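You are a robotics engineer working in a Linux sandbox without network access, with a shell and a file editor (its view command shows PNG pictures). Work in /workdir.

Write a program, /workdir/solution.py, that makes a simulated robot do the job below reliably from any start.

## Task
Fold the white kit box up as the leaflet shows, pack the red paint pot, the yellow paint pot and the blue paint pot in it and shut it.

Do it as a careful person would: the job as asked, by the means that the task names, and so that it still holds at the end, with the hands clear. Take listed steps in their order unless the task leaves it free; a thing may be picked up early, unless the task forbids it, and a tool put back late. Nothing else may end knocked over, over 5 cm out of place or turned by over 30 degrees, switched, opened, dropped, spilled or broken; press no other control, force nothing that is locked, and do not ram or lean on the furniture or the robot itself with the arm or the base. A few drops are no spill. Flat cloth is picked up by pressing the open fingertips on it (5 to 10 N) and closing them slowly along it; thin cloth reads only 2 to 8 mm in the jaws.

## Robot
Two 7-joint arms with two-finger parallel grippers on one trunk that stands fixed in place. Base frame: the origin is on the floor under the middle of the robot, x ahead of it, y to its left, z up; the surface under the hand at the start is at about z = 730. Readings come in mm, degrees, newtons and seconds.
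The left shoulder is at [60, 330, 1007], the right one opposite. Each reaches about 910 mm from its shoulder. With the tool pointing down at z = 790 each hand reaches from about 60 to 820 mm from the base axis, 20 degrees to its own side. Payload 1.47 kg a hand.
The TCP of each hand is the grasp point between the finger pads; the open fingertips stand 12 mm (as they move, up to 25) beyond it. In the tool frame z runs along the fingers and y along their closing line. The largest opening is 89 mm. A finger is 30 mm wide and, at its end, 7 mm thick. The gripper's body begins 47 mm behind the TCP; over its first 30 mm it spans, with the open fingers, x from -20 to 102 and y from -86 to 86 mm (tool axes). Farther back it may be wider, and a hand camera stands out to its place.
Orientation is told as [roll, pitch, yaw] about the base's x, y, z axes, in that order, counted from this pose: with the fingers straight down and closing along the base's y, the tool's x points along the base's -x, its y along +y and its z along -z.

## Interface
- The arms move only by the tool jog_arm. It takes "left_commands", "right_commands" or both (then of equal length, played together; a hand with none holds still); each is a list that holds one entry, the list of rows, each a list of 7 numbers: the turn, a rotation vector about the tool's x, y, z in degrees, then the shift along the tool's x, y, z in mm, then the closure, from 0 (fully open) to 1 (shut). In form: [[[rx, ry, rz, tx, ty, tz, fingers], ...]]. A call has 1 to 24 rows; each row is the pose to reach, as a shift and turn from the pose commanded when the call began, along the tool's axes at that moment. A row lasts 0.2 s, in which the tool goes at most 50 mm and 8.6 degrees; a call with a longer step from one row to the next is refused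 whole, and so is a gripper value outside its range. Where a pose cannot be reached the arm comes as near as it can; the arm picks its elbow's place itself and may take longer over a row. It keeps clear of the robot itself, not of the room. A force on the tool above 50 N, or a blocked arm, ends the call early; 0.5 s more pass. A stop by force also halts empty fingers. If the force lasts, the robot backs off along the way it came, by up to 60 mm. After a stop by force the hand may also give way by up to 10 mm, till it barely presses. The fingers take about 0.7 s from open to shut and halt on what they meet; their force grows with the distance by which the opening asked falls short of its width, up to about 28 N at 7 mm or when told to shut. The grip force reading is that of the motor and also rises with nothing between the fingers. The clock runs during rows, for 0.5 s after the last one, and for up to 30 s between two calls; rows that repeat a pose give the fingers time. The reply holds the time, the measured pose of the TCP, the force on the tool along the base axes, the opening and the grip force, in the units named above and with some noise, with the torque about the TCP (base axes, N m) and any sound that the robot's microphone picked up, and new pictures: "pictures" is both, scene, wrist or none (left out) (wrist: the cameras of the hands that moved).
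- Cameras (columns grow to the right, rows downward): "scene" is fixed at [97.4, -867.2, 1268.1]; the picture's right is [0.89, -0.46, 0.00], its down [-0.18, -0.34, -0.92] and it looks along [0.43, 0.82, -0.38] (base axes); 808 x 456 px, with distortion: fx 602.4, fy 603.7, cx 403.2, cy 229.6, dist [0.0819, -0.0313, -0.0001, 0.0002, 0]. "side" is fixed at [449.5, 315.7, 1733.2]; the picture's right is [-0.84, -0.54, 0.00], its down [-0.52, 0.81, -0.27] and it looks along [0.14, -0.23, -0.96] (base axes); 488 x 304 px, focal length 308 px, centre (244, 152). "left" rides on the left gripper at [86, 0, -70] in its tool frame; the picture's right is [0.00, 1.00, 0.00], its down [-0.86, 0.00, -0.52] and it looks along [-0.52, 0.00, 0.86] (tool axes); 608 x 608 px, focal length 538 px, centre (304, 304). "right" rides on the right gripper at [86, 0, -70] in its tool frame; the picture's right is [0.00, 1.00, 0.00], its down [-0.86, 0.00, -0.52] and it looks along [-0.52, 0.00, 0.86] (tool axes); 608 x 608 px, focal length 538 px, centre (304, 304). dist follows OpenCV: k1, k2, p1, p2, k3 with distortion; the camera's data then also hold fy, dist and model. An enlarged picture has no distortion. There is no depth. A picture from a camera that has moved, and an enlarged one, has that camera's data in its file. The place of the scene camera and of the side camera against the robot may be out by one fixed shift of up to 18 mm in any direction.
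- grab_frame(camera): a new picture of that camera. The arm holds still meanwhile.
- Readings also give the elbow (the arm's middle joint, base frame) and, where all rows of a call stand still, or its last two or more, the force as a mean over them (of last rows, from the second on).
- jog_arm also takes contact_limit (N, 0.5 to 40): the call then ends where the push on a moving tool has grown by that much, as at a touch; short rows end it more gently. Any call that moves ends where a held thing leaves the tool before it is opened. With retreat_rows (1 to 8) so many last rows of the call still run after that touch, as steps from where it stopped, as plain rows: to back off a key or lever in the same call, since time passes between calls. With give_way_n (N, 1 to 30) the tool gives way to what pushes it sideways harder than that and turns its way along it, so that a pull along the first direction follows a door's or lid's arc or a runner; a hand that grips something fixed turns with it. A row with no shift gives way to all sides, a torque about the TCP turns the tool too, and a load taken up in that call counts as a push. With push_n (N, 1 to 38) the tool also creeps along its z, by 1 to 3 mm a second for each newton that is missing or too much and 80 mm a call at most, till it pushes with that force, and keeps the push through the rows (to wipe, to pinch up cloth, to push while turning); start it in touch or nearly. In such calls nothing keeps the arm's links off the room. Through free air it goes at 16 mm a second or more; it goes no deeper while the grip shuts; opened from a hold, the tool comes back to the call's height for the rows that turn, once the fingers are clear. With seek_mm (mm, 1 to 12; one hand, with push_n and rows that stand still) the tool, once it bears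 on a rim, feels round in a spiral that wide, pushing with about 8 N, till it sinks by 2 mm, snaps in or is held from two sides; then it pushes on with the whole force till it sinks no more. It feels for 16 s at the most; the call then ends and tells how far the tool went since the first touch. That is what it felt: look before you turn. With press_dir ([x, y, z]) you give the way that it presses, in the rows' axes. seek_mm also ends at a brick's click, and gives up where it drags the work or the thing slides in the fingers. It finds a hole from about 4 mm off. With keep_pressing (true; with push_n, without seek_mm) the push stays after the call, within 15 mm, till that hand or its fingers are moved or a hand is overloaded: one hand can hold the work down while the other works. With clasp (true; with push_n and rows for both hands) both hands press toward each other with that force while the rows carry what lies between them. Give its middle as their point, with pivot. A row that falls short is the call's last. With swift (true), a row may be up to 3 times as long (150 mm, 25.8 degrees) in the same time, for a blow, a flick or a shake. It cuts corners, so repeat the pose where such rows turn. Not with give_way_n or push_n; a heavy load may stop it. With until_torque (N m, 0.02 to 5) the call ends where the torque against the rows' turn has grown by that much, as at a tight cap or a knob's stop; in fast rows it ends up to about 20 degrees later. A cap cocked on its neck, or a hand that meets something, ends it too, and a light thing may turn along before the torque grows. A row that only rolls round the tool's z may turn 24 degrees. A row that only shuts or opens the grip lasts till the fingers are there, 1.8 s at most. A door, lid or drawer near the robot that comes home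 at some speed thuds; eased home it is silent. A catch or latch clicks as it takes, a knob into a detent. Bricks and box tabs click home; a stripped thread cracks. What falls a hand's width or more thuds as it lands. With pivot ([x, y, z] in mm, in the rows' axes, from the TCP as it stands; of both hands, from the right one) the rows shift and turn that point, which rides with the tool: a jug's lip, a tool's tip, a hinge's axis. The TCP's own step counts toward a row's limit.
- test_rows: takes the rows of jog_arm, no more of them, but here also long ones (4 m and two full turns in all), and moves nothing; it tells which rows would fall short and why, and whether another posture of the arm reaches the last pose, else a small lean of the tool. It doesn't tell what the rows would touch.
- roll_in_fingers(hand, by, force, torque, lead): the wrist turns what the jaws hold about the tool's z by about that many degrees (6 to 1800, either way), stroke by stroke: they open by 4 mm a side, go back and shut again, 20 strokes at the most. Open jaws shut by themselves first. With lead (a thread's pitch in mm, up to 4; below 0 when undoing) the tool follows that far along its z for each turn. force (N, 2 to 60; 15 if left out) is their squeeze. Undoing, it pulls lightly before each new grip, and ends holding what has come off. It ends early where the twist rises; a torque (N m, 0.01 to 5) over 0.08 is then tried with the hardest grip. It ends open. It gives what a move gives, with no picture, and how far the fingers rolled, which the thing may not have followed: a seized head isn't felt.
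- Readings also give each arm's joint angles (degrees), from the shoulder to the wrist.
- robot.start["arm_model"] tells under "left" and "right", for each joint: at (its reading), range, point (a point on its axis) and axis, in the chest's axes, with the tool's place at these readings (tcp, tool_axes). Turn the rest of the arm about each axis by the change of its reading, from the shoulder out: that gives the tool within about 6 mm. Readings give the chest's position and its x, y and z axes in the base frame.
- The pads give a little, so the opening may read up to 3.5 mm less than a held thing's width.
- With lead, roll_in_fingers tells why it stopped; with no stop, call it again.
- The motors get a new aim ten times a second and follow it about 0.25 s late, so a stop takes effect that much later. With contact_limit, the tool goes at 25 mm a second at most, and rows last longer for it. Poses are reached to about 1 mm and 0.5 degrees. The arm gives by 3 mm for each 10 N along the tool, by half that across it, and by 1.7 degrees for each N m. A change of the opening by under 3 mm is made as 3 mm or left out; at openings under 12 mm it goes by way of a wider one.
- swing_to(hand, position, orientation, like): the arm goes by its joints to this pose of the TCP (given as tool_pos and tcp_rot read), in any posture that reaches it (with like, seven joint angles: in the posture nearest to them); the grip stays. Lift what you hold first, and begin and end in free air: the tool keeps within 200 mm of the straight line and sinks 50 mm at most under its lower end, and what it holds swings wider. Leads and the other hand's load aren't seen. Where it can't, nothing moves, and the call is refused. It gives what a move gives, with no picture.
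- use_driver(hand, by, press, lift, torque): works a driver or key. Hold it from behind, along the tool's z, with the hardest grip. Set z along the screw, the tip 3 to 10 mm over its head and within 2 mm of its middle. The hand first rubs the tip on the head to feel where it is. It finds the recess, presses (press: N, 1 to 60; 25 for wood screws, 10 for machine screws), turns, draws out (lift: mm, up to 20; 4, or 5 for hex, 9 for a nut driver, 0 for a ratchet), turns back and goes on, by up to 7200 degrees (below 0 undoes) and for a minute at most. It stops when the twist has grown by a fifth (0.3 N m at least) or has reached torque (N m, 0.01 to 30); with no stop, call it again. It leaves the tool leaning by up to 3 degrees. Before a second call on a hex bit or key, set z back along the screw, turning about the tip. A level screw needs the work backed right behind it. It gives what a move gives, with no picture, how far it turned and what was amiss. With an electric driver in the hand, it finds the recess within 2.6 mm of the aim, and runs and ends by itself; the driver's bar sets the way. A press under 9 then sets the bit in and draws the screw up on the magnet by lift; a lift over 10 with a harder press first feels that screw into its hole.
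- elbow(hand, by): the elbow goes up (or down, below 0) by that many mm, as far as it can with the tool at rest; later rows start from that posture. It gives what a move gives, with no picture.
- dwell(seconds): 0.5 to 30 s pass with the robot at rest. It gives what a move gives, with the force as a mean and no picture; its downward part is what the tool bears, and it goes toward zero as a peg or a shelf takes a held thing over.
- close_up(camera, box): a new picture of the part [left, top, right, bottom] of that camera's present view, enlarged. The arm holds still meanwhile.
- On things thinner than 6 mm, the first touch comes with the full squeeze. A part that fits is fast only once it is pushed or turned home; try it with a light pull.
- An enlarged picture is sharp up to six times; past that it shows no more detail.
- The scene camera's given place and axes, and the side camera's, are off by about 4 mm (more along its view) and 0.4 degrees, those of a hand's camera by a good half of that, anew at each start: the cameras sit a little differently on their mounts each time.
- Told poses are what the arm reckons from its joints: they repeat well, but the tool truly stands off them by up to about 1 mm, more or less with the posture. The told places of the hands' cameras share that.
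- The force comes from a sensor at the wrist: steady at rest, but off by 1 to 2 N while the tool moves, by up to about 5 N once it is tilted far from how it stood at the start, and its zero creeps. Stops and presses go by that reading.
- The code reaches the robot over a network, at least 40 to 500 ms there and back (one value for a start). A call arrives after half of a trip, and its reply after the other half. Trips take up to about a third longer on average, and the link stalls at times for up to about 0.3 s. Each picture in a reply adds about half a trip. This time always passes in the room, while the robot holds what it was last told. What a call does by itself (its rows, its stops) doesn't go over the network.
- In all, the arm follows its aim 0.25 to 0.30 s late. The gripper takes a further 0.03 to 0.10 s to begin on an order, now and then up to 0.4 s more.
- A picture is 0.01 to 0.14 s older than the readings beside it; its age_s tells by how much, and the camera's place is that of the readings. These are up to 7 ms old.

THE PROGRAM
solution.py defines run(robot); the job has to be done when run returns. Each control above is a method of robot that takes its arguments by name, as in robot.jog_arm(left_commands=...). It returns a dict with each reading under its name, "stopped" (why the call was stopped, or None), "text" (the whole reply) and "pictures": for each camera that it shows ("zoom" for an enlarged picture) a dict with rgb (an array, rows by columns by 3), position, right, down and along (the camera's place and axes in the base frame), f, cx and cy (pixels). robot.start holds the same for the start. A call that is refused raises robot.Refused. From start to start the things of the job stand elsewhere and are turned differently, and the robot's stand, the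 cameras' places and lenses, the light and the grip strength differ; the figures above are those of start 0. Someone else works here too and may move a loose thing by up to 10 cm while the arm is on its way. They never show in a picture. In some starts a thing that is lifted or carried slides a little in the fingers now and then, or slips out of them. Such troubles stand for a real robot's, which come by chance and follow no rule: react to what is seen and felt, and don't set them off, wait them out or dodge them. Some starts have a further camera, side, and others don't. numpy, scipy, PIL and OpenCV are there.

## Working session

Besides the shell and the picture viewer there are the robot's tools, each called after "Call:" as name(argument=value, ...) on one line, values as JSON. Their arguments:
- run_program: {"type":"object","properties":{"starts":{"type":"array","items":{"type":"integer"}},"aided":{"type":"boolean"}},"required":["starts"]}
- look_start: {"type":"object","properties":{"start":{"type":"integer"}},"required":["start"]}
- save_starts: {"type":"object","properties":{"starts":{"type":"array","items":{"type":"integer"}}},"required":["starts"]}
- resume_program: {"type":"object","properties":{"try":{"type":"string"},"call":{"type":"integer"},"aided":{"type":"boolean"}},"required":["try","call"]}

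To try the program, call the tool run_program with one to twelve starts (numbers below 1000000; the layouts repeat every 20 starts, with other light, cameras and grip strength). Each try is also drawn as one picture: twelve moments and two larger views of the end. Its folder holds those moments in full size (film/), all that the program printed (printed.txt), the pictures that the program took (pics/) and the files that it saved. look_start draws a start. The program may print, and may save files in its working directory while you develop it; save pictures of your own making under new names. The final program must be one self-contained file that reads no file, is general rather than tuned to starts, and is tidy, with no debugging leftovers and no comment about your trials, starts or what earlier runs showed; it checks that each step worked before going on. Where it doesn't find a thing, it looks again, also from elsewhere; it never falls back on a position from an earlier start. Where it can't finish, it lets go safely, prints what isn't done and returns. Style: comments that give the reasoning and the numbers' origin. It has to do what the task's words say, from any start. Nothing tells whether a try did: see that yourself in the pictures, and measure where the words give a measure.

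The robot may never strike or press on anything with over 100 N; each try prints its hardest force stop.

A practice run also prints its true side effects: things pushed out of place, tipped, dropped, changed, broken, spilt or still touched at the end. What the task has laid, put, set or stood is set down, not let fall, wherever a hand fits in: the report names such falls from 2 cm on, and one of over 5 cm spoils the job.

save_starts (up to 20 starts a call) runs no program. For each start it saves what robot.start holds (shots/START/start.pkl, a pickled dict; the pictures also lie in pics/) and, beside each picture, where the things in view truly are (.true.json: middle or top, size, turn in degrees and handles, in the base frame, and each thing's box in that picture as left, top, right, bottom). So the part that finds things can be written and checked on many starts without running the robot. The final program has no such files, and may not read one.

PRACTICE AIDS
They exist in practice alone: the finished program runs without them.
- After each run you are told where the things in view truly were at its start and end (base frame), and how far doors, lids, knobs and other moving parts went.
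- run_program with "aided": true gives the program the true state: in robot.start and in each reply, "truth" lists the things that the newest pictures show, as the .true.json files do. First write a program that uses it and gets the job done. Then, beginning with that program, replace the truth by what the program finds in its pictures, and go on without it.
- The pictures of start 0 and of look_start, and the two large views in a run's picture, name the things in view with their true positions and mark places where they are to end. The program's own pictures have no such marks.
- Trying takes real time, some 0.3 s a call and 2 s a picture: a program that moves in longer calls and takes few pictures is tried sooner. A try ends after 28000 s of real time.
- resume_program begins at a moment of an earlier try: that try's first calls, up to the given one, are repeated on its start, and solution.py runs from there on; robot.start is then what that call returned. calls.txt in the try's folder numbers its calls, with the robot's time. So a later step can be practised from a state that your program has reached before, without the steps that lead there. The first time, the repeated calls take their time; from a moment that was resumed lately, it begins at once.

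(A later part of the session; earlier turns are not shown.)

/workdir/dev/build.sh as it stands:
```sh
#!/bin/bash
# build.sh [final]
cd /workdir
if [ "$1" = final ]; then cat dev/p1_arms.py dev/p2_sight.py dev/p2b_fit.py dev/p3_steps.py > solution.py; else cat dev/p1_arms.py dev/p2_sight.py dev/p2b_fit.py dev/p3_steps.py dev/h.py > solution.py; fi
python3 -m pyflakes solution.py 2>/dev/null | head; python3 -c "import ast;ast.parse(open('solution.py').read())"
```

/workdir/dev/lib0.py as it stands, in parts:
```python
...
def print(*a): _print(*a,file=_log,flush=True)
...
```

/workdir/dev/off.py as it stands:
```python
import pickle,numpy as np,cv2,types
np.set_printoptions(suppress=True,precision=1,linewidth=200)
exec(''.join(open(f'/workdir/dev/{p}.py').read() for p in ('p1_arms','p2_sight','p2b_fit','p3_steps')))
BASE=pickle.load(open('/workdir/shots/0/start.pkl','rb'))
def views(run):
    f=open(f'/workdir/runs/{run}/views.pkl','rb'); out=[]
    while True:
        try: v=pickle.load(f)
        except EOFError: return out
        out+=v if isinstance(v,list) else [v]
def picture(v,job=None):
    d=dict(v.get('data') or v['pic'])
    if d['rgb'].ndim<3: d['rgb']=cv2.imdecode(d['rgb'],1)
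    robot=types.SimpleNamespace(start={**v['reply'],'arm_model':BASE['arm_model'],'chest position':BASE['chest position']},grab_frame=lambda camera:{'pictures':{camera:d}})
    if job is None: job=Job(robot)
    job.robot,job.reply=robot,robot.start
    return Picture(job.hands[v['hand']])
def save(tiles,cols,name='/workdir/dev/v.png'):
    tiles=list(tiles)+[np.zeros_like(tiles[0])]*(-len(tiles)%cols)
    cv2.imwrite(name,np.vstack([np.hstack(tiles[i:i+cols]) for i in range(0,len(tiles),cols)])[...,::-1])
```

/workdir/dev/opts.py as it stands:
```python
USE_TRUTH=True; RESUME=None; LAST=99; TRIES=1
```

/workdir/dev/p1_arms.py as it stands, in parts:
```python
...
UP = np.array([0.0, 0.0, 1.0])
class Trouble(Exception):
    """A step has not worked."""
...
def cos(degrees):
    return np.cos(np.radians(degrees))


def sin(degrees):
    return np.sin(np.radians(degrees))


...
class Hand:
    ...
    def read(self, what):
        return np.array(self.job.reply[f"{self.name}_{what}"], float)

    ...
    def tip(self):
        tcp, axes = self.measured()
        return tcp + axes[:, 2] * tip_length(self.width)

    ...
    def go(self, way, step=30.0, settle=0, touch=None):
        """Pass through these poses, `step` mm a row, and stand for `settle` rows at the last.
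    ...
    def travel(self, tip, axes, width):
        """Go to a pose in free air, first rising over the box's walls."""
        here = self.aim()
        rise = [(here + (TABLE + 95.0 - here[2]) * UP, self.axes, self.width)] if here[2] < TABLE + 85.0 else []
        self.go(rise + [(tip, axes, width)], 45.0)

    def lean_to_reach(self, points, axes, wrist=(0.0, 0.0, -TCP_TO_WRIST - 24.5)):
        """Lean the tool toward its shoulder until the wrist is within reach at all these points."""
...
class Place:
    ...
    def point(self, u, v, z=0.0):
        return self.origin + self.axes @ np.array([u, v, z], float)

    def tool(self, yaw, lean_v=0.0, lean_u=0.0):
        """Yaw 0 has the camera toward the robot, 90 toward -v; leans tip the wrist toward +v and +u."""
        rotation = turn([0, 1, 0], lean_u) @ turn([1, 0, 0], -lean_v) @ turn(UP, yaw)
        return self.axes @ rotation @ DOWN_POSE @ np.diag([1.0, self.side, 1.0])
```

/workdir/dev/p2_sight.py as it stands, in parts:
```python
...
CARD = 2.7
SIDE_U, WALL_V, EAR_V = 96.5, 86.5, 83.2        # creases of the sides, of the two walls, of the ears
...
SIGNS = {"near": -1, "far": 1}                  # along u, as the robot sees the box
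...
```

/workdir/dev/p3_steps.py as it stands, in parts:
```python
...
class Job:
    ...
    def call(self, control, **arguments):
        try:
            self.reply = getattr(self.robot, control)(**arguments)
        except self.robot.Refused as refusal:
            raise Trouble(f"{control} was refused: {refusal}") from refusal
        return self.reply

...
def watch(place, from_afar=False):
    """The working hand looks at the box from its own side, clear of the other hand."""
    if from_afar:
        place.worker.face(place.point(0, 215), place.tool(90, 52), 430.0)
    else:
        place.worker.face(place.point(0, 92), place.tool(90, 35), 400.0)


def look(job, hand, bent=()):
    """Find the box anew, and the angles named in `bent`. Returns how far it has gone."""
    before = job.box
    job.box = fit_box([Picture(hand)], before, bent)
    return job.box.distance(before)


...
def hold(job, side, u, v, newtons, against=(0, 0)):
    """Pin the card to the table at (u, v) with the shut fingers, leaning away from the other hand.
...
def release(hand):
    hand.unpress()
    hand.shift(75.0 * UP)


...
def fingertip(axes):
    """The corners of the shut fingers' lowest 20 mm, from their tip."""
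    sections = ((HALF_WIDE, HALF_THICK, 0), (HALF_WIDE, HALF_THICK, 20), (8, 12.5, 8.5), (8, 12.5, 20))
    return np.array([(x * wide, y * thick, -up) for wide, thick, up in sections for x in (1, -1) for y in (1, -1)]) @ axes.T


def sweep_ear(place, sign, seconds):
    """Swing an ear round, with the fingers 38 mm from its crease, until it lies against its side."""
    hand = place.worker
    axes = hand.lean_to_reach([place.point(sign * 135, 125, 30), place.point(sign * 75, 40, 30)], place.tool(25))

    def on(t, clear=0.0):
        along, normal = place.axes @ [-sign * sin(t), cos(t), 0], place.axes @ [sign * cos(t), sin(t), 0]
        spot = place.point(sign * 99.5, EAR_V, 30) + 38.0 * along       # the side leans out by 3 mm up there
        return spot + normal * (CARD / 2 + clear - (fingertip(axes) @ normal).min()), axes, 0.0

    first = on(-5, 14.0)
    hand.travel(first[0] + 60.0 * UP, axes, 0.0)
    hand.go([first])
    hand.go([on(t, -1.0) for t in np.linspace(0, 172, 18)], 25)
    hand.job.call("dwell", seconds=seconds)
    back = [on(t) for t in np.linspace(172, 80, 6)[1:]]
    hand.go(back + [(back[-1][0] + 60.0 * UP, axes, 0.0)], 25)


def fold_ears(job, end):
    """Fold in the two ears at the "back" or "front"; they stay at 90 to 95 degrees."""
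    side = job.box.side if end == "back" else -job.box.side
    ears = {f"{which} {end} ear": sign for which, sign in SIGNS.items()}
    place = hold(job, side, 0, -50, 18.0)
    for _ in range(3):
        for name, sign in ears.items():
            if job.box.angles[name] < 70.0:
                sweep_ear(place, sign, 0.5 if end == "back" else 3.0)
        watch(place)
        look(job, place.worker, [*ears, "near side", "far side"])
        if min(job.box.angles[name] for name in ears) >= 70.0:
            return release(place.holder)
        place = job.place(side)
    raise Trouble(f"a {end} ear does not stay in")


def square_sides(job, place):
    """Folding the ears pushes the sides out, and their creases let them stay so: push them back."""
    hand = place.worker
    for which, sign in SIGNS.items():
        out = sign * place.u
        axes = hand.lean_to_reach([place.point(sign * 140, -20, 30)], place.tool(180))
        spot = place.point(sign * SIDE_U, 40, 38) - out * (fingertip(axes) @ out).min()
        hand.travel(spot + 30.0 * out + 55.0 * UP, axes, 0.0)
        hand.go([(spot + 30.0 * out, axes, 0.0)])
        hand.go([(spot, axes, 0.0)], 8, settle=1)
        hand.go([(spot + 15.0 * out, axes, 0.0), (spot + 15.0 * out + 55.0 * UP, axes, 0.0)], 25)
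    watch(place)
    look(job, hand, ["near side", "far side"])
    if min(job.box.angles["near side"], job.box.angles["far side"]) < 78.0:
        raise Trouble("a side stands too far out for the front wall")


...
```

```bash
cd /workdir && for s in 6 8; do echo == $s; awk '/STEP 6/{p=1} p' runs/036_start$s/log.txt | cut -c1-170 | head -60; done
```

```text
== 6
STEP 6 fold in the back ears call 105 t 197.6
 106 r approach<hold [ -0.4 -60.3  84.5] F [-0.4 -0.4 -0.1] w 0.0 q [93 39  2] 
LOOK 107 (566.0,189.0,0.5) NS=85 FS=83 NBE=-9 NFE=-9 0.0s
 108 r hold<fold_ears [ -1.  -49.8   9.8] F [-0.5 -0.3 -0.2] w 0.0 q [90 33 -4] 
 109 r press<hold [ -0.4 -49.4   5. ] F [0.4 0.5 2.5] w 0.0 q [90 33 -4] 
 110 r press<hold [ -0.2 -49.4   3.9] F [-0.3  0.  15.7] w 0.0 q [90 32 -6] 
LOOK 111 (567.0,189.0,0.8) NS=85 FS=83 NBE=-9 NFE=-9 0.0s
 112 l sweep_ear<fold_ears [-134.2  118.8   89.5] F [0.1 0.2 0.4] w 0.0 q [ 147   40 -150] 
 113 l sweep_ear<fold_ears [-133.7  118.7   29.2] F [0.2 0.  0.5] w 0.0 q [ 149   28 -150] 
 114 l sweep_ear<fold_ears [-78.4  50.5  28.6] F [-2.7  2.4 -0.3] w 0.0 q [ 135   32 -141] 
 116 l sweep_ear<fold_ears [-65.  106.1  89.4] F [0.  0.2 0.4] w 0.0 q [ 133   42 -150] 
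 117 l sweep_ear<fold_ears [134.7 119.   90.4] F [0.2 0.1 0.6] w 0.0 q [  80   60 -153] 
 118 l sweep_ear<fold_ears [135.1 119.   30.1] F [-0.3  0.5  0.5] w 0.0 q [  82   53 -154] 
 119 l sweep_ear<fold_ears [78.1 48.6 29.2] F [0.3 0.5 0.2] w 0.0 q [  98   46 -145] 
 121 l sweep_ear<fold_ears [ 64.5 106.1  89.9] F [0.2 0.2 0.3] w 0.0 q [ 102   51 -152] 
 122 l watch<fold_ears [  0.1 142.4 281.9] F [ 0.3 -0.4 -0.6] w 88.8 q [ 100   82 -114] 
LOOK 123 (594.0,168.0,-15.4) NS=85 FS=83 NBE=10 NFE=-9 0.0s
 124 l sweep_ear<fold_ears [-134.   118.4   89.2] F [ 0.  -0.1  0.4] w 0.0 q [ 134   41 -169] 
 125 l sweep_ear<fold_ears [-134.6  118.8   29.5] F [-0.1  0.1  0.4] w 0.0 q [ 136   31 -168] 
 126 l sweep_ear<fold_ears [-80.8  60.3  29.2] F [-1.9 15.8  1. ] w 0.0 q [ 126   35 -157] 
 128 l sweep_ear<fold_ears [-64.5 105.9  89.4] F [0.1 0.7 0. ] w 0.0 q [ 120   45 -165] 
 129 l sweep_ear<fold_ears [135.3 118.7  89.9] F [0.4 0.7 0.4] w 0.0 q [  56   68 -162] 
 130 l sweep_ear<fold_ears [135.4 119.9  30.2] F [0.7 0.1 0.6] w 0.0 q [  60   60 -163] 
 131 l sweep_ear<fold_ears [78.1 48.7 29.2] F [0.1 0.5 0.2] w 0.0 q [  87   49 -156] 
 133 l sweep_ear<fold_ears [ 65.2 107.   89.7] F [0.4 0.7 0.4] w 0.0 q [  87   54 -163] 
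 134 l watch<fold_ears [  0.  142.8 281.7] F [ 0.3 -0.4 -0.5] w 88.8 q [  69   96 -118] 
LOOK 135 (608.0,130.0,-30.9) NS=85 FS=83 NBE=14 NFE=-9 0.0s
 136 l sweep_ear<fold_ears [-135.2  119.5   90.7] F [0.2 0.5 0. ] w 0.0 q [ 121   45 -175] 
 137 l sweep_ear<fold_ears [-135.1  119.3   29.6] F [-0.1  0.3  0.2] w 0.0 q [ 123   37 -172] 
 138 l sweep_ear<fold_ears [-77.6  48.8  30.2] F [ 1.  -0.1  0.6] w 0.0 q [ 116   40 -160] CLOSE 15
 140 l sweep_ear<fold_ears [-64.7 105.8  89.8] F [0.1 0.4 0.4] w 0.0 q [ 107   51 -168] 
 141 l sweep_ear<fold_ears [136.7 119.1  90.4] F [0.  0.5 0.1] w 0.0 q [  52   62 -164] 
 142 l sweep_ear<fold_ears [136.9 120.5  30.8] F [0.2 0.2 0.5] w 0.0 q [  54   56 -164] 
 143 l sweep_ear<fold_ears [76.9 52.1 30.9] F [-1.1  4.5  0.4] w 0.0 q [  87   41 -155] CLOSE -19
 145 l sweep_ear<fold_ears [ 64.7 107.7  90. ] F [0.3 0.  0.1] w 0.0 q [  84   48 -162] CLOSE -11
 146 l watch<fold_ears [-28.3 132.5 282.2] F [ 0.2 -0.1 -0.2] w 88.8 q [  56   97 -120] 
LOOK 147 (604.0,128.0,-32.4) NS=69 FS=70 NBE=92 FBE=82 NFE=-9 0.0s
 148 r unpress<release [-38.3 -10.8  18.1] F [-0.3 -0.6 -0.2] w 0.0 q [90 33 -3] 
 149 r release<fold_ears [-38.4 -11.2  92.3] F [-0.5 -0.4 -0.3] w 0.0 q [91 39  4] 
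STEP 7 fold in the front ears call 149 t 290.6
 150 r watch<approach [  -0.8 -142.1  281.3] F [-0.3 -0.4 -0.1] w 88.8 q [122  30 -46] 
 151 l approach<hold [-0.1 61.7 85.1] F [0.6 0.3 0. ] w 0.0 q [ 78  73 -37] 
LOOK 152 (604.0,128.0,-32.4) NS=69 FS=70 NBE=92 FBE=82 NFE=-9 0.0s
 153 l hold<fold_ears [-0.7 50.5 10.4] F [ 0.4 -0.5  0. ] w 0.0 q [ 82  64 -40] 
 154 l press<hold [ 0.2 51.2  4.9] F [-1.   0.1  3.7] w 0.0 q [ 81  64 -40] 
 155 l press<hold [ 0.1 51.2  3.9] F [ 2.6 -1.  14.5] w 0.0 q [ 82  63 -40] 
 156 l press<hold [ 0.1 51.2  3.9] F [ 1.3 -0.6 16.4] w 0.0 q [ 82  63 -40] 
LOOK 157 (604.0,128.0,-32.5) NS=69 FS=70 NBE=92 FBE=82 NFE=-9 0.0s
 158 r sweep_ear<fold_ears [-134.9 -118.4   90.1] F [-0.2 -0.5  0. ] w 0.0 q [103  51 -74] 
 159 r sweep_ear<fold_ears [-145.9 -117.6   37. ] F [-14.5   0.4  14.6] w 0.0 q [105  44 -73] 
 160 r sweep_ear<fold_ears [-78.8 -48.1  30.2] F [-0.1 -0.5  0. ] w 0.0 q [ 80  54 -78] 
 162 r sweep_ear<fold_ears [ -65.7 -105.6   89.9] F [-0.2 -0.4 -0.1] w 0.0 q [ 96  54 -80] 
 163 r sweep_ear<fold_ears [ 133.8 -118.4   90. ] F [-0.1 -0.2 -0.1] w 0.0 q [ 72  63 -99] 
 164 r sweep_ear<fold_ears [ 144.3 -117.7   43.2] F [ 6.1 -5.7 13.9] w 0.0 q [ 74  56 -99] 
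 165 r sweep_ear<fold_ears [ 77.3 -48.6  30.5] F [-0.1 -0.4 -0.1] w 0.0 q [ 58  64 -91] 
 167 r sweep_ear<fold_ears [  64. -106.   90.] F [-0.2 -0.3 -0.3] w 0.0 q [ 81  59 -92] 
 168 r watch<fold_ears [  -1.2 -141.7  281.8] F [-0.3 -0.4 -0.1] w 88.8 q [122  30 -46] 
LOOK 169 (608.0,130.0,-30.0) NS=69 FS=67 NBE=92 FBE=81 NFE=-8 FFE=-1 0.0s
 170 r sweep_ear<fold_ears [-135.2 -117.7   90.4] F [-0.1 -0.3  0. ] w 0.0 q [103  51 -76] 
 171 r sweep_ear<fold_ears [-144.  -118.4   39.6] F [-15.8  -3.9  20. ] w 0.0 q [105  44 -75] 
== 8
STEP 6 fold in the back ears call 87 t 179.8
 88 r approach<hold [  0.  -61.1  84.5] F [-0.1 -0.7 -0.4] w 0.0 q [120  22   5] 
LOOK 89 (430.0,189.0,0.5) NS=85 FS=83 NBE=-9 FBE=-1 NFE=-9 FFE=-1 0.0s
 90 r hold<fold_ears [  0.9 -52.4   9. ] F [-0.1 -0.6 -0.2] w 0.0 q [116  14  -6] 
 91 r press<hold [  1.4 -51.4   4.8] F [-0.5 -1.5  4.3] w 0.0 q [116  14  -7] 
 92 r press<hold [  1.3 -51.5   4.3] F [ 0.5 -0.2 16.6] w 0.0 q [116  13 -11] 
LOOK 93 (430.0,190.0,0.5) NS=85 FS=83 NBE=-9 FBE=-1 NFE=-9 FFE=-1 0.0s
 94 l sweep_ear<fold_ears [-133.2  118.9   88.5] F [0.  0.1 0.1] w 0.0 q [ 172   46 -149] 
 95 l sweep_ear<fold_ears [-133.3  118.3   28.5] F [-0.1 -0.1  0.2] w 0.0 q [ 176   27 -149] 
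 96 l sweep_ear<fold_ears [-79.5  54.8  26.3] F [-3.7 16.9 -1.4] w 0.0 q [ 163   26 -138] 
 98 l sweep_ear<fold_ears [-64.2 105.5  89. ] F [-0.1 -0.1 -0.1] w 0.0 q [ 160   40 -149] 
 99 l sweep_ear<fold_ears [135.2 117.7  90.6] F [ 0.  -0.1  0.1] w 0.0 q [ 119   45 -153] 
 100 l sweep_ear<fold_ears [134.7 118.   30.5] F [0.1 0.  0.5] w 0.0 q [ 121   37 -153] 
 101 l sweep_ear<fold_ears [78.9 47.2 30.4] F [0.1 0.1 0.1] w 0.0 q [ 132   33 -142] 
 103 l sweep_ear<fold_ears [ 65.7 105.5  89.6] F [ 0.  -0.1  0.2] w 0.0 q [ 134   41 -150] 
 104 l watch<fold_ears [  0.4 142.1 281.2] F [ 1.5  1.1 -0.6] w 88.3 q [ 127   81 -118] 
LOOK 105 (458.0,151.0,-9.1) NS=86 FS=82 NBE=15 NFE=-9 FW=1 0.0s
 106 l sweep_ear<fold_ears [-133.3  118.2   88.5] F [0.2 0.4 0.4] w 0.0 q [ 163   41 -158] 
 107 l sweep_ear<fold_ears [-133.6  118.5   28.7] F [-0.1 -0.1  0.2] w 0.0 q [ 166   26 -158] 
 108 l sweep_ear<fold_ears [-76.5  48.   29.4] F [ 0.8 -0.2  0. ] w 0.0 q [ 154   27 -144] 
 110 l sweep_ear<fold_ears [-63.8 105.   89.3] F [ 0.  -0.1  0.2] w 0.0 q [ 150   39 -155] 
 111 l sweep_ear<fold_ears [134.7 118.1  89.6] F [-0.1 -0.1  0.1] w 0.0 q [ 106   50 -154] 
 112 l sweep_ear<fold_ears [136.1 117.8  29.8] F [ 0.1 -0.1  0.6] w 0.0 q [ 107   42 -154] 
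 113 l sweep_ear<fold_ears [78.8 47.3 30.2] F [-0.6  0.7  0.1] w 0.0 q [ 121   37 -144] CLOSE 9
 115 l sweep_ear<fold_ears [ 65.3 105.5  89.4] F [ 0.  -0.1  0.1] w 0.0 q [ 123   44 -152] CLOSE 15
 116 l watch<fold_ears [  0.  142.4 281.7] F [1.6 1.1 0.1] w 88.8 q [ 115   84 -120] 
LOOK 117 (460.0,147.0,-11.7) NS=73 FS=71 NBE=93 FBE=83 NFE=-9 0.0s
 118 r unpress<release [-26.  -15.6  16.7] F [ 0.1 -0.6 -0.7] w 0.0 q [117  16  -6] 
 119 r release<fold_ears [-26.5 -15.7  91.6] F [ 0.2 -0.6 -0.6] w 0.0 q [119  23   7] 
STEP 7 fold in the front ears call 119 t 250.9
 120 r watch<approach [   0.7 -142.5  281.9] F [ 0.2 -0.7 -0.3] w 88.3 q [131  41 -68] 
 121 l approach<hold [ 0.6 59.6 83.9] F [ 1.4  1.6 -0.2] w 0.0 q [134  49 -39] 
LOOK 122 (457.0,149.0,-11.8) NS=73 FS=71 NBE=93 FBE=83 NFE=-9 0.0s
 123 l hold<fold_ears [ 0.7 49.7  9.6] F [ 1.4  1.1 -0.2] w 0.0 q [135  39 -48] 
 124 l press<hold [ 1.4 50.2  4.9] F [-0.3  1.6  4.3] w 0.0 q [134  39 -49] 
 125 l press<hold [ 1.6 50.1  4.1] F [ 3.2  0.2 14.7] w 0.0 q [134  38 -50] 
 126 l press<hold [ 1.6 50.1  4. ] F [ 1.1  1.8 18.1] w 0.0 q [134  38 -49] 
LOOK 127 (458.0,148.0,-11.8) NS=73 FS=71 NBE=93 FBE=83 NFE=-9 0.0s
 128 r sweep_ear<fold_ears [-134.  -119.5   89.1] F [-0.5 -0.7 -0.4] w 0.0 q [129  43 -83] 
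 129 r sweep_ear<fold_ears [-141.  -118.2   41.9] F [-17.5  -9.5  30.7] w 0.0 q [131  36 -80] 
  NOTE stops so far: 1, the hardest at 50 N
  NOTE stopped in row 2 (right hand): the force on the tool passed its limit at 50 N (the readings are from after the stop); the commanded pose is now the measured one
 130 r sweep_ear<fold_ears [-138.6 -115.9   43.1] F [-1.3  0.3  2.6] w 0.0 q [130  36 -80] 
TROUBLE the right arm stopped: stopped in row 2 (right hand): the force on the tool passed its limit at 50 N (the readings are from after the stop); the commanded pose is
FAILED fold in the front ears
```

```bash
cd /workdir && grep -n "def sweep_ear\|def ear\|ear" runs/021_start6/solution.py | head -30; ls runs/021_start6 runs/036_start6; ls dev
```

```text
12:SHORT={'left side':'LS','right side':'RS','left back ear':'LBE','left front ear':'LFE','right back ear':'RBE','right front ear':'RFE','back wall':'BW','front wall':'FW','wall top':'WT','inner wall':'IW','lid':'LID','left lid wing':'LW','right lid wing':'RW','lid flap':'LF'}
45:def clearance(hand,poses):
120:        clearance(self, poses)
322:def fold_ear(place, sign, angle, seconds):
327:    def on(t, clear=0.0):
330:        return place.point(sign * 99.5, 83.2, 30) + 38 * along + normal * (CARD / 2 + clear - (corners @ normal).min()), axes, 0.0
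336:    log("   ear", hand.force() - free, place.local(hand.tip()))
397:                fold_ear(P,sign,172,0.5 if side>0 else 3)
400:            c,yaw=true_pose(zoom(bot,P.point(0,0,30),'ears'))
runs/021_start6:
calls.txt
film
film.png
log.txt
pics
printed.txt
rec.txt
solution.py

runs/036_start6:
calls.txt
film
film.png
log.txt
pics
printed.txt
solution.py
state2.pkl
state3.pkl
state4.pkl
state5.pkl
state6.pkl
state7.pkl
state8.pkl
state9.pkl
views.pkl
__pycache__
build.sh
core.py
dbg.py
e.py
e_front.py
e_lid0.py
e_wings.py
fitk.py
geo.py
geo2.py
h.py
kin.py
last.sh
lib0.py
m_scene0.png
m_scene1.png
m_side0.png
m_side1.png
mont.py
off.py
opts.py
p1_arms.py
p2_sight.py
p2b_fit.py
p3_steps.py
rec.py
sum.sh
t1.py
t_survey.py
v.png
vis.py
```

```bash
cd /workdir && sed -n 318,340p runs/021_start6/solution.py; sed -n 385,410p runs/021_start6/solution.py; tail -50 runs/021_start6/log.txt | cut -c1-200
```

```text
    park(place)
    place.holder.release()


def fold_ear(place, sign, angle, seconds):
    hand = place.worker
    axes = hand.lean_to_reach([place.point(sign * 135, 125, 30), place.point(sign * 75, 40, 30)], place.tool(25))
    corners = np.array([(x * a, y * b, -h) for a, b, heights in ((HALF_WIDE, HALF_THICK, (0, 20)), (8, 12.5, (8.5, 20)))
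                        for h in heights for x in (1, -1) for y in (1, -1)]) @ axes.T
    def on(t, clear=0.0):
        t = np.radians(t)
        along, normal = place.axes @ [-sign * np.sin(t), np.cos(t), 0], place.axes @ [sign * np.cos(t), np.sin(t), 0]
        return place.point(sign * 99.5, 83.2, 30) + 38 * along + normal * (CARD / 2 + clear - (corners @ normal).min()), axes, 0.0
    first = on(-5, 14)[0]
    hand.go([(first + 60 * UP, axes, 0.0), (first, axes, 0.0)], 30)
    free = hand.force()
    hand.go([on(t, -1.0) for t in np.linspace(0, angle, 18)], 25)
    hand.bot.call("dwell", seconds=seconds)
    log("   ear", hand.force() - free, place.local(hand.tip()))
    if PEEK: PEEK(place.point(sign*90,80,30))
    back = [on(t) for t in np.linspace(angle, 80, 6)[1:]]
    hand.go(back + [(back[-1][0] + 60 * UP, axes, 0.0)], 25)

        park(Place(bot,c,yaw,-1))
        slide(P,P.point(-98,0,20),P.tool(90),np.array([edge+125.0,yc]),-yaw)
        c,yaw=true_pose(zoom(bot,np.array([edge+125.0,yc,760]),'slid'))
        P=Place(bot,c,yaw)
        fold_side(P,1)
        c,yaw=true_pose(zoom(bot,P.point(0,0,30),'folded'))
        for side in (1,-1):
            P=Place(bot,c,yaw,side)
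            park(P)
            hold(P,0,-55,15)
            PEEK=(lambda p: zoom(bot,p,'peek')) if side>0 else None
            for sign in (1,-1):
                fold_ear(P,sign,172,0.5 if side>0 else 3)
            park(P)
            if side>0: P.holder.release()
            c,yaw=true_pose(zoom(bot,P.point(0,0,30),'ears'))
        P=Place(bot,c,yaw,-1)
        PEEK=lambda p: zoom(bot,p,'peek')
        raise_front(P)
    except Trouble as e:
        log('TROUBLE',e)
   floor 0.2 [-0.5  0.7  2.8]
  CLOSE left 24.1 call 42
   load [ 5.   0.3 -0.4] [0. 2.]
   load [13.3  0.7 -0.2] [-0.4  1.9]
   prised [12.1  1.8  2.3] [44.7 28.8]
   load [ 3.8  0.3 -0.3] [-1.1  3. ]
   load [7.9 0.5 0.7] [-1.7  4.4]
   arc [6.  1.9 1.5] [32.9 34.6] -1.0
  CLOSE left 20.7 call 50
   folded [6.7 0.2 5.9] [-32.2  30.5]
  CLOSE left 20.7 call 52
   lean 0.0
TRUTH folded call 56 ([573.0, 216.0, 731.0], 0.0, 0) LS=84 RS=83 LBE=-7 LFE=-7 RFE=-1
   lean 0.0
   lean 0.0
   press [-0.3 -0.1  2.8]
   press [-0.1 -0.4 14.3]
   lean 0.0
  CLOSE left -10.7 call 63
   ear [-0.6 -0.1 -0.3] [77.1 47.5 30.3]
TRUTH peek call 65 ([568.0, 212.0, 731.0], 3.0, 0) LS=84 RS=69 LBE=-7 LFE=-7 RBE=171 RFE=-1 FW=1
  CLOSE left 1.0 call 66
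   lean 0.0
   ear [1.9 0.2 0.7] [-77.4  48.2  30.6]
TRUTH peek call 70 ([577.0, 209.0, 731.0], 0.0, 0) LS=71 RS=69 LBE=165 LFE=-7 RBE=92 RFE=-1 FW=1
   lean 0.0
TRUTH ears call 75 ([574.0, 212.0, 732.0], 0.0, 0) LS=71 RS=69 LBE=89 LFE=-7 RBE=92 RFE=-1 FW=1
   lean 0.0
   lean 0.0
   press [-2.4 -0.2  4.9]
   press [-0.2 -0.3 14.7]
   lean 18.0
  CLOSE right 17.3 call 82
   ear [-0.7  0.1  0.3] [78.  47.  30.6]
   lean 0.0
   ear [ 0.3 -0.1  0.1] [-77.4  47.4  30.8]
   lean 0.0
TRUTH ears call 90 ([575.0, 212.0, 731.0], 0.0, 0) LS=74 RS=72 LBE=89 LFE=95 RBE=92 RFE=91
   floor 0.3 [-1.9 -1.5  4.6]
   load [-1.1 -3.7  1.5] [-0.3  0.6]
   load [-0.4 -6.9  1.8] [-0.4  0.6]
   front 15 [-0.5 -7.4  0.6] [105.8  27.4]
TRUTH peek call 98 ([575.0, 213.0, 731.0], 0.0, 0) LS=74 RS=72 LBE=89 LFE=95 RBE=92 RFE=91 FW=7 WT=7 IW=6
   front 30 [ 0.6 -6.3  1.4] [92.9 53.5]
TRUTH peek call 100 ([575.0, 213.0, 731.0], 0.0, 0) LS=74 RS=72 LBE=89 LFE=95 RBE=92 RFE=91 FW=15 WT=15 IW=14
   front 50 [-0.1  0.1  0. ] [65.8 81.8]
TRUTH peek call 102 ([575.0, 213.0, 731.0], 0.0, 0) LS=74 RS=72 LBE=89 LFE=95 RBE=92 RFE=91 FW=1 WT=-1 IW=-1
   front 70 [ 0.1 -0.1 -0.2] [ 34. 100.]
TRUTH peek call 104 ([575.0, 213.0, 731.0], 0.0, 0) LS=74 RS=72 LBE=89 LFE=95 RBE=92 RFE=91 FW=1 WT=-1 IW=-1
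TRUTH peek call 106 ([575.0, 213.0, 731.0], 0.0, 0) LS=74 RS=72 LBE=89 LFE=95 RBE=92 RFE=91 FW=1 WT=-1 IW=-1
```

```bash
cd /workdir && ls start0/pics shots/0 shots/0/pics; cat dev/mont.py; cat dev/rec.py | head -40
```

```text
shots/0:
pics
start.pkl

shots/0/pics:
000_left.json
000_left.png
000_left.true.json
000_right.json
000_right.png
000_right.true.json
000_scene.json
000_scene.png
000_scene.true.json
000_side.json
000_side.png
000_side.true.json

start0/pics:
000_left.json
000_left.png
000_right.json
000_right.png
000_scene.json
000_scene.png
000_side.json
000_side.png
import sys,glob
from PIL import Image, ImageDraw
# usage: mont.py cols width files...
cols=int(sys.argv[1]); W=int(sys.argv[2]); fs=sys.argv[3:]
ims=[Image.open(f).convert('RGB') for f in fs]
ims=[im.resize((W,int(im.size[1]*W/im.size[0])),Image.LANCZOS) for im in ims]
rows=[ims[i:i+cols] for i in range(0,len(ims),cols)]
H=[max(im.size[1] for im in r) for r in rows]
M=Image.new('RGB',(W*cols,sum(H)))
y=0;k=0
for r,h in zip(rows,H):
    for i,im in enumerate(r):
        M.paste(im,(i*W,y)); ImageDraw.Draw(M).text((i*W+3,y+3),fs[k].split('/')[-1][:-4],fill=(255,255,0)); k+=1
    y+=h
M.save('/workdir/dev/v.png')
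import sys,numpy as np
np.set_printoptions(precision=1,suppress=True,linewidth=200)
for l in open(sys.argv[1]).readlines()[-int(sys.argv[2]):]:
    p=l.split(); v=np.array(p[1:],float); print(p[0][0],v[:3],'d',v[3:6]-v[:3],'F',v[6:9],'q',np.round(v[9:16]).astype(int))
```

```bash
cd /workdir && cat > dev/t2.py <<'E'
from off import *
for run in ('036_start6','036_start8'):
  for v in views(run):
    if 'back ears' in v['step']: print(run,v['call'],v['hand'],v['reply']['right_wrist_force'],v['reply']['right_tool_pos'],v['reply']['right_moment'])
E
cd dev && python3 t2.py; sed -n 105,125p ../runs/036_start6/calls.txt | cut -c1-200
```

```text
036_start6 107 left [-0.4, -0.4, -0.1] [565.5, 117.4, 835.7] [0.07, -0.07, -0.05]
036_start6 111 left [-0.3, 0.0, 15.7] [565.4, 127.0, 754.9] [0.22, 0.09, -0.02]
036_start6 123 left [3.5, -2.5, 15.5] [568.9, 123.7, 754.9] [0.21, 0.01, -0.08]
036_start6 135 left [4.3, -2.2, 14.8] [569.0, 123.3, 755.0] [0.17, -0.01, -0.06]
036_start6 147 left [-2.2, -4.4, 18.1] [565.5, 124.5, 754.8] [0.15, 0.18, 0.02]
036_start8 89 left [-0.1, -0.7, -0.4] [429.9, 116.8, 835.8] [0.13, -0.04, 0.0]
036_start8 93 left [0.5, -0.2, 16.6] [430.9, 125.0, 755.4] [0.25, 0.1, 0.02]
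036_start8 105 left [3.8, -2.5, 16.1] [434.1, 122.5, 755.4] [0.2, 0.07, -0.02]
036_start8 117 left [3.3, -4.9, 17.4] [434.6, 121.1, 755.3] [0.17, 0.08, 0.0]
105 197.6 s jog_arm
106 198.6 s jog_arm
107 198.6 s grab_frame
108 202.4 s jog_arm
109 203.6 s jog_arm
110 205.0 s jog_arm
111 205.1 s grab_frame
112 208.6 s jog_arm
113 209.6 s jog_arm
114 213.9 s jog_arm
115 215.0 s dwell
116 217.2 s jog_arm
117 218.8 s jog_arm
118 219.8 s jog_arm
119 224.1 s jog_arm
120 225.2 s dwell
121 227.4 s jog_arm
122 230.8 s jog_arm
123 230.9 s grab_frame
124 234.8 s jog_arm
125 235.8 s jog_arm
```

```bash
cd /workdir && awk '/STEP 9/{p=1} p' runs/036_start6/log.txt | cut -c1-170; grep -n "def roll_over" -A32 dev/e_front.py | head -90
```

```text
STEP 9 fold and lock the front wall call 199 t 408.2
 200 r watch<approach [  -1.2 -141.5  282.1] F [-0.2 -0.8  0. ] w 88.8 q [118  34 -53] 
 201 l approach<hold [ 1.3 62.2 85.6] F [ 1.2 -0.1  0.3] w 0.0 q [ 80  70 -35] 
LOOK 202 (611.0,131.0,-28.3) NS=74 FS=70 NBE=92 FBE=81 NFE=95 FFE=92 0.0s
 203 l hold<fold_front [ 0.  51.1 10. ] F [ 0.1 -0.2  0.6] w 0.0 q [ 84  61 -38] 
 204 l press<hold [ 0.2 51.2  5.1] F [ 0.6 -0.2  2.3] w 0.0 q [ 84  61 -38] 
 205 l press<hold [ 0.1 51.4  3.6] F [ 4.5  1.9 28.1] w 0.0 q [ 84  60 -39] 
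 206 l press<hold [ 0.1 51.4  3.6] F [ 3.6  2.2 30.1] w 0.0 q [ 84  60 -39] 
LOOK 207 (611.0,130.0,-28.5) NS=74 FS=70 NBE=92 FBE=81 NFE=95 FFE=92 0.0s
 208 r square_sides<fold_front [-142.9  -41.    93. ] F [-0.3 -0.9  0. ] w 0.0 q [80 60 76] 
 209 r square_sides<fold_front [-143.1  -40.5   37.8] F [-0.3 -0.9  0. ] w 0.0 q [82 54 76] 
 210 r square_sides<fold_front [-112.9  -40.6   38.2] F [-0.8 -0.2  0. ] w 0.0 q [80 55 73] 
 211 r square_sides<fold_front [-127.9  -40.3   92.5] F [-0.3 -1.  -0.4] w 0.0 q [79 60 75] 
 212 r square_sides<fold_front [145.8 -40.3  92.9] F [-0.1 -1.4 -0.1] w 0.0 q [79 32 50] 
 213 r square_sides<fold_front [145.  -40.3  38.6] F [-0.2 -0.8  0. ] w 0.0 q [80 26 50] 
 214 r square_sides<fold_front [115.4 -40.6  38.4] F [ 0.4 -1.4  0. ] w 0.0 q [85 23 52] 
 215 r square_sides<fold_front [129.4 -39.8  93. ] F [-0.2 -0.7 -0.3] w 0.0 q [82 30 52] 
 216 r watch<square_sides [  -1.3 -141.9  282.2] F [ 0.  -0.7  0.1] w 88.8 q [118  34 -53] 
LOOK 217 (611.0,130.0,-28.3) NS=86 FS=82 NBE=92 FBE=81 NFE=95 FFE=92 0.0s
 218 r feel_floor<prise_front [  -0.9 -174.6   90. ] F [-0.4 -1.   0. ] w 0.0 q [104  51 -21] 
 219 r feel_floor<prise_front [  -1.  -175.3    7.9] F [-0.2 -0.9  0.1] w 0.0 q [106  42 -19] 
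 220 r feel_floor<prise_front [  -0.4 -174.4    3. ] F [-0.5 -1.3  2.6] w 0.0 q [106  41 -19] 
 221 r feel_floor<prise_front [  -1.2 -221.8    8.6] F [-0.1 -0.9  0. ] w 0.0 q [116  37 -21] 
 222 r load<prise_front [  -0.4 -221.6    0.1] F [ 0.  -1.3  1.7] w 0.0 q [116  36 -21] 
 223 r load<prise_front [  -1.  -212.3    0.3] F [-0.4 -2.7  2.8] w 0.0 q [114  37 -20] 
 224 r load<prise_front [  -1.  -212.3    0.3] F [-5.1 -7.4  6.1] w 0.0 q [114  38 -20] 
 225 r load<prise_front [  -1.  -212.2    0.4] F [-5.  -8.6  6.6] w 0.0 q [114  38 -20] 
 226 r prise_front<fold_front [  -0.7 -186.4   46.8] F [-5.5 -9.7 10.7] w 0.0 q [108  46 -20] 
 227 r prise_front<fold_front [  -1.1 -227.1   59.8] F [ 0.1 -0.9  0. ] w 0.0 q [117  43 -23] 
 228 r roll_over<fold_front [  34.9 -214.7    9.1] F [ 1.4 -1.9  9.3] w 0.0 q [126  -1 -34] 
 229 r roll_over<fold_front [  40.1 -188.6   19.2] F [-10.2 -18.7  12.8] w 0.0 q [123   0 -26] 
 230 r roll_over<fold_front [  33.6 -214.2   15.7] F [-0.1 -1.   0.1] w 0.0 q [127   0 -34] 
TROUBLE the fingers have not got under the front flap
FAILED fold and lock the front wall
```

View /workdir/runs/036_start6/film.png

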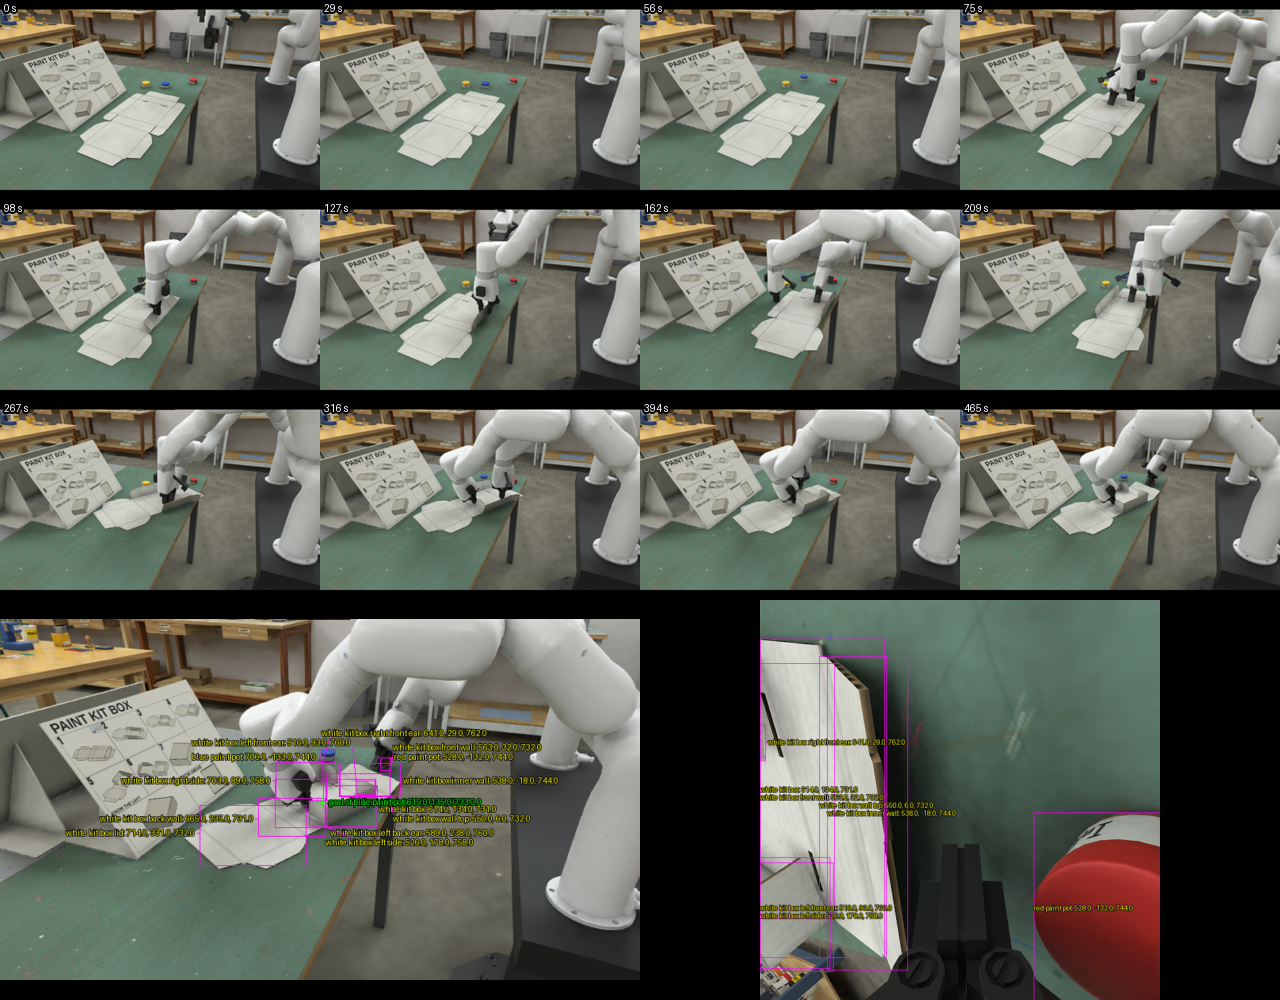

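```bash
cd /workdir && python3 - <<'E'
s=open('dev/p3_steps.py').read()
old=s[s.index('def sweep_ear('):s.index('def square_sides(')]
new='''def sweep_ear(place, sign, seconds):
    """Swing an ear round until it lies against its side. The camera points away from the holder."""
    hand = place.worker
    axes = hand.lean_to_reach([place.point(sign * 135, 130, 30), place.point(sign * 75, 40, 30)], place.tool(270))

    def on(t, clear=0.0):
        along, normal = place.axes @ [-sign * sin(t), cos(t), 0], place.axes @ [sign * cos(t), sin(t), 0]
        # The side leans out by 3 mm up there. The crease resists most at first: start far out.
        spot = place.point(sign * 99.5, EAR_V, 30) + (50.0 - t / 12.0) * along
        return spot + normal * (CARD / 2 + clear - (fingertip(axes) @ normal).min()), axes, 0.0

    first = on(-10, 12.0)
    hand.travel(first[0] + 60.0 * UP, axes, 0.0)
    if hand.go([first]) or np.linalg.norm(hand.tip() - first[0]) > 4.0:
        raise Trouble("the fingers have landed on an ear")
    hand.go([on(t, -1.0) for t in np.linspace(0, 172, 18)], 25)
    hand.job.call("dwell", seconds=seconds)
    back = [on(t) for t in np.linspace(172, 80, 6)[1:]]
    hand.go(back + [(back[-1][0] + 60.0 * UP, axes, 0.0)], 25)


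def fold_ears(job, end):
    """Fold in the two ears at the "back" or "front"; they stay at 90 to 95 degrees."""
    side = job.box.side if end == "back" else -job.box.side
    # An ear's 5 N would turn the box about a lighter hold, or one farther from it.
    place = hold(job, side, 0, -25, 32.0)
    for which, sign in SIGNS.items():
        name = f"{which} {end} ear"
        if job.box.angles[name] < 70.0:
            sweep_ear(job.place(side), sign, 0.5 if end == "back" else 3.0)
            watch(place)
            look(job, place.worker, [name, f"{which} side"])
        if job.box.angles[name] < 70.0:
            raise Trouble(f"the {name} does not stay in")
    release(place.holder)


'''
s=s.replace(old,new.replace("    if hand.go([first]) or np.linalg.norm(hand.tip() - first[0]) > 4.0:","    hand.go([first], 15)\n    if np.linalg.norm(hand.tip() - first[0]) > 4.0:"))
open('dev/p3_steps.py','w').write(s)
E
dev/build.sh
```

```text
(no output)
```

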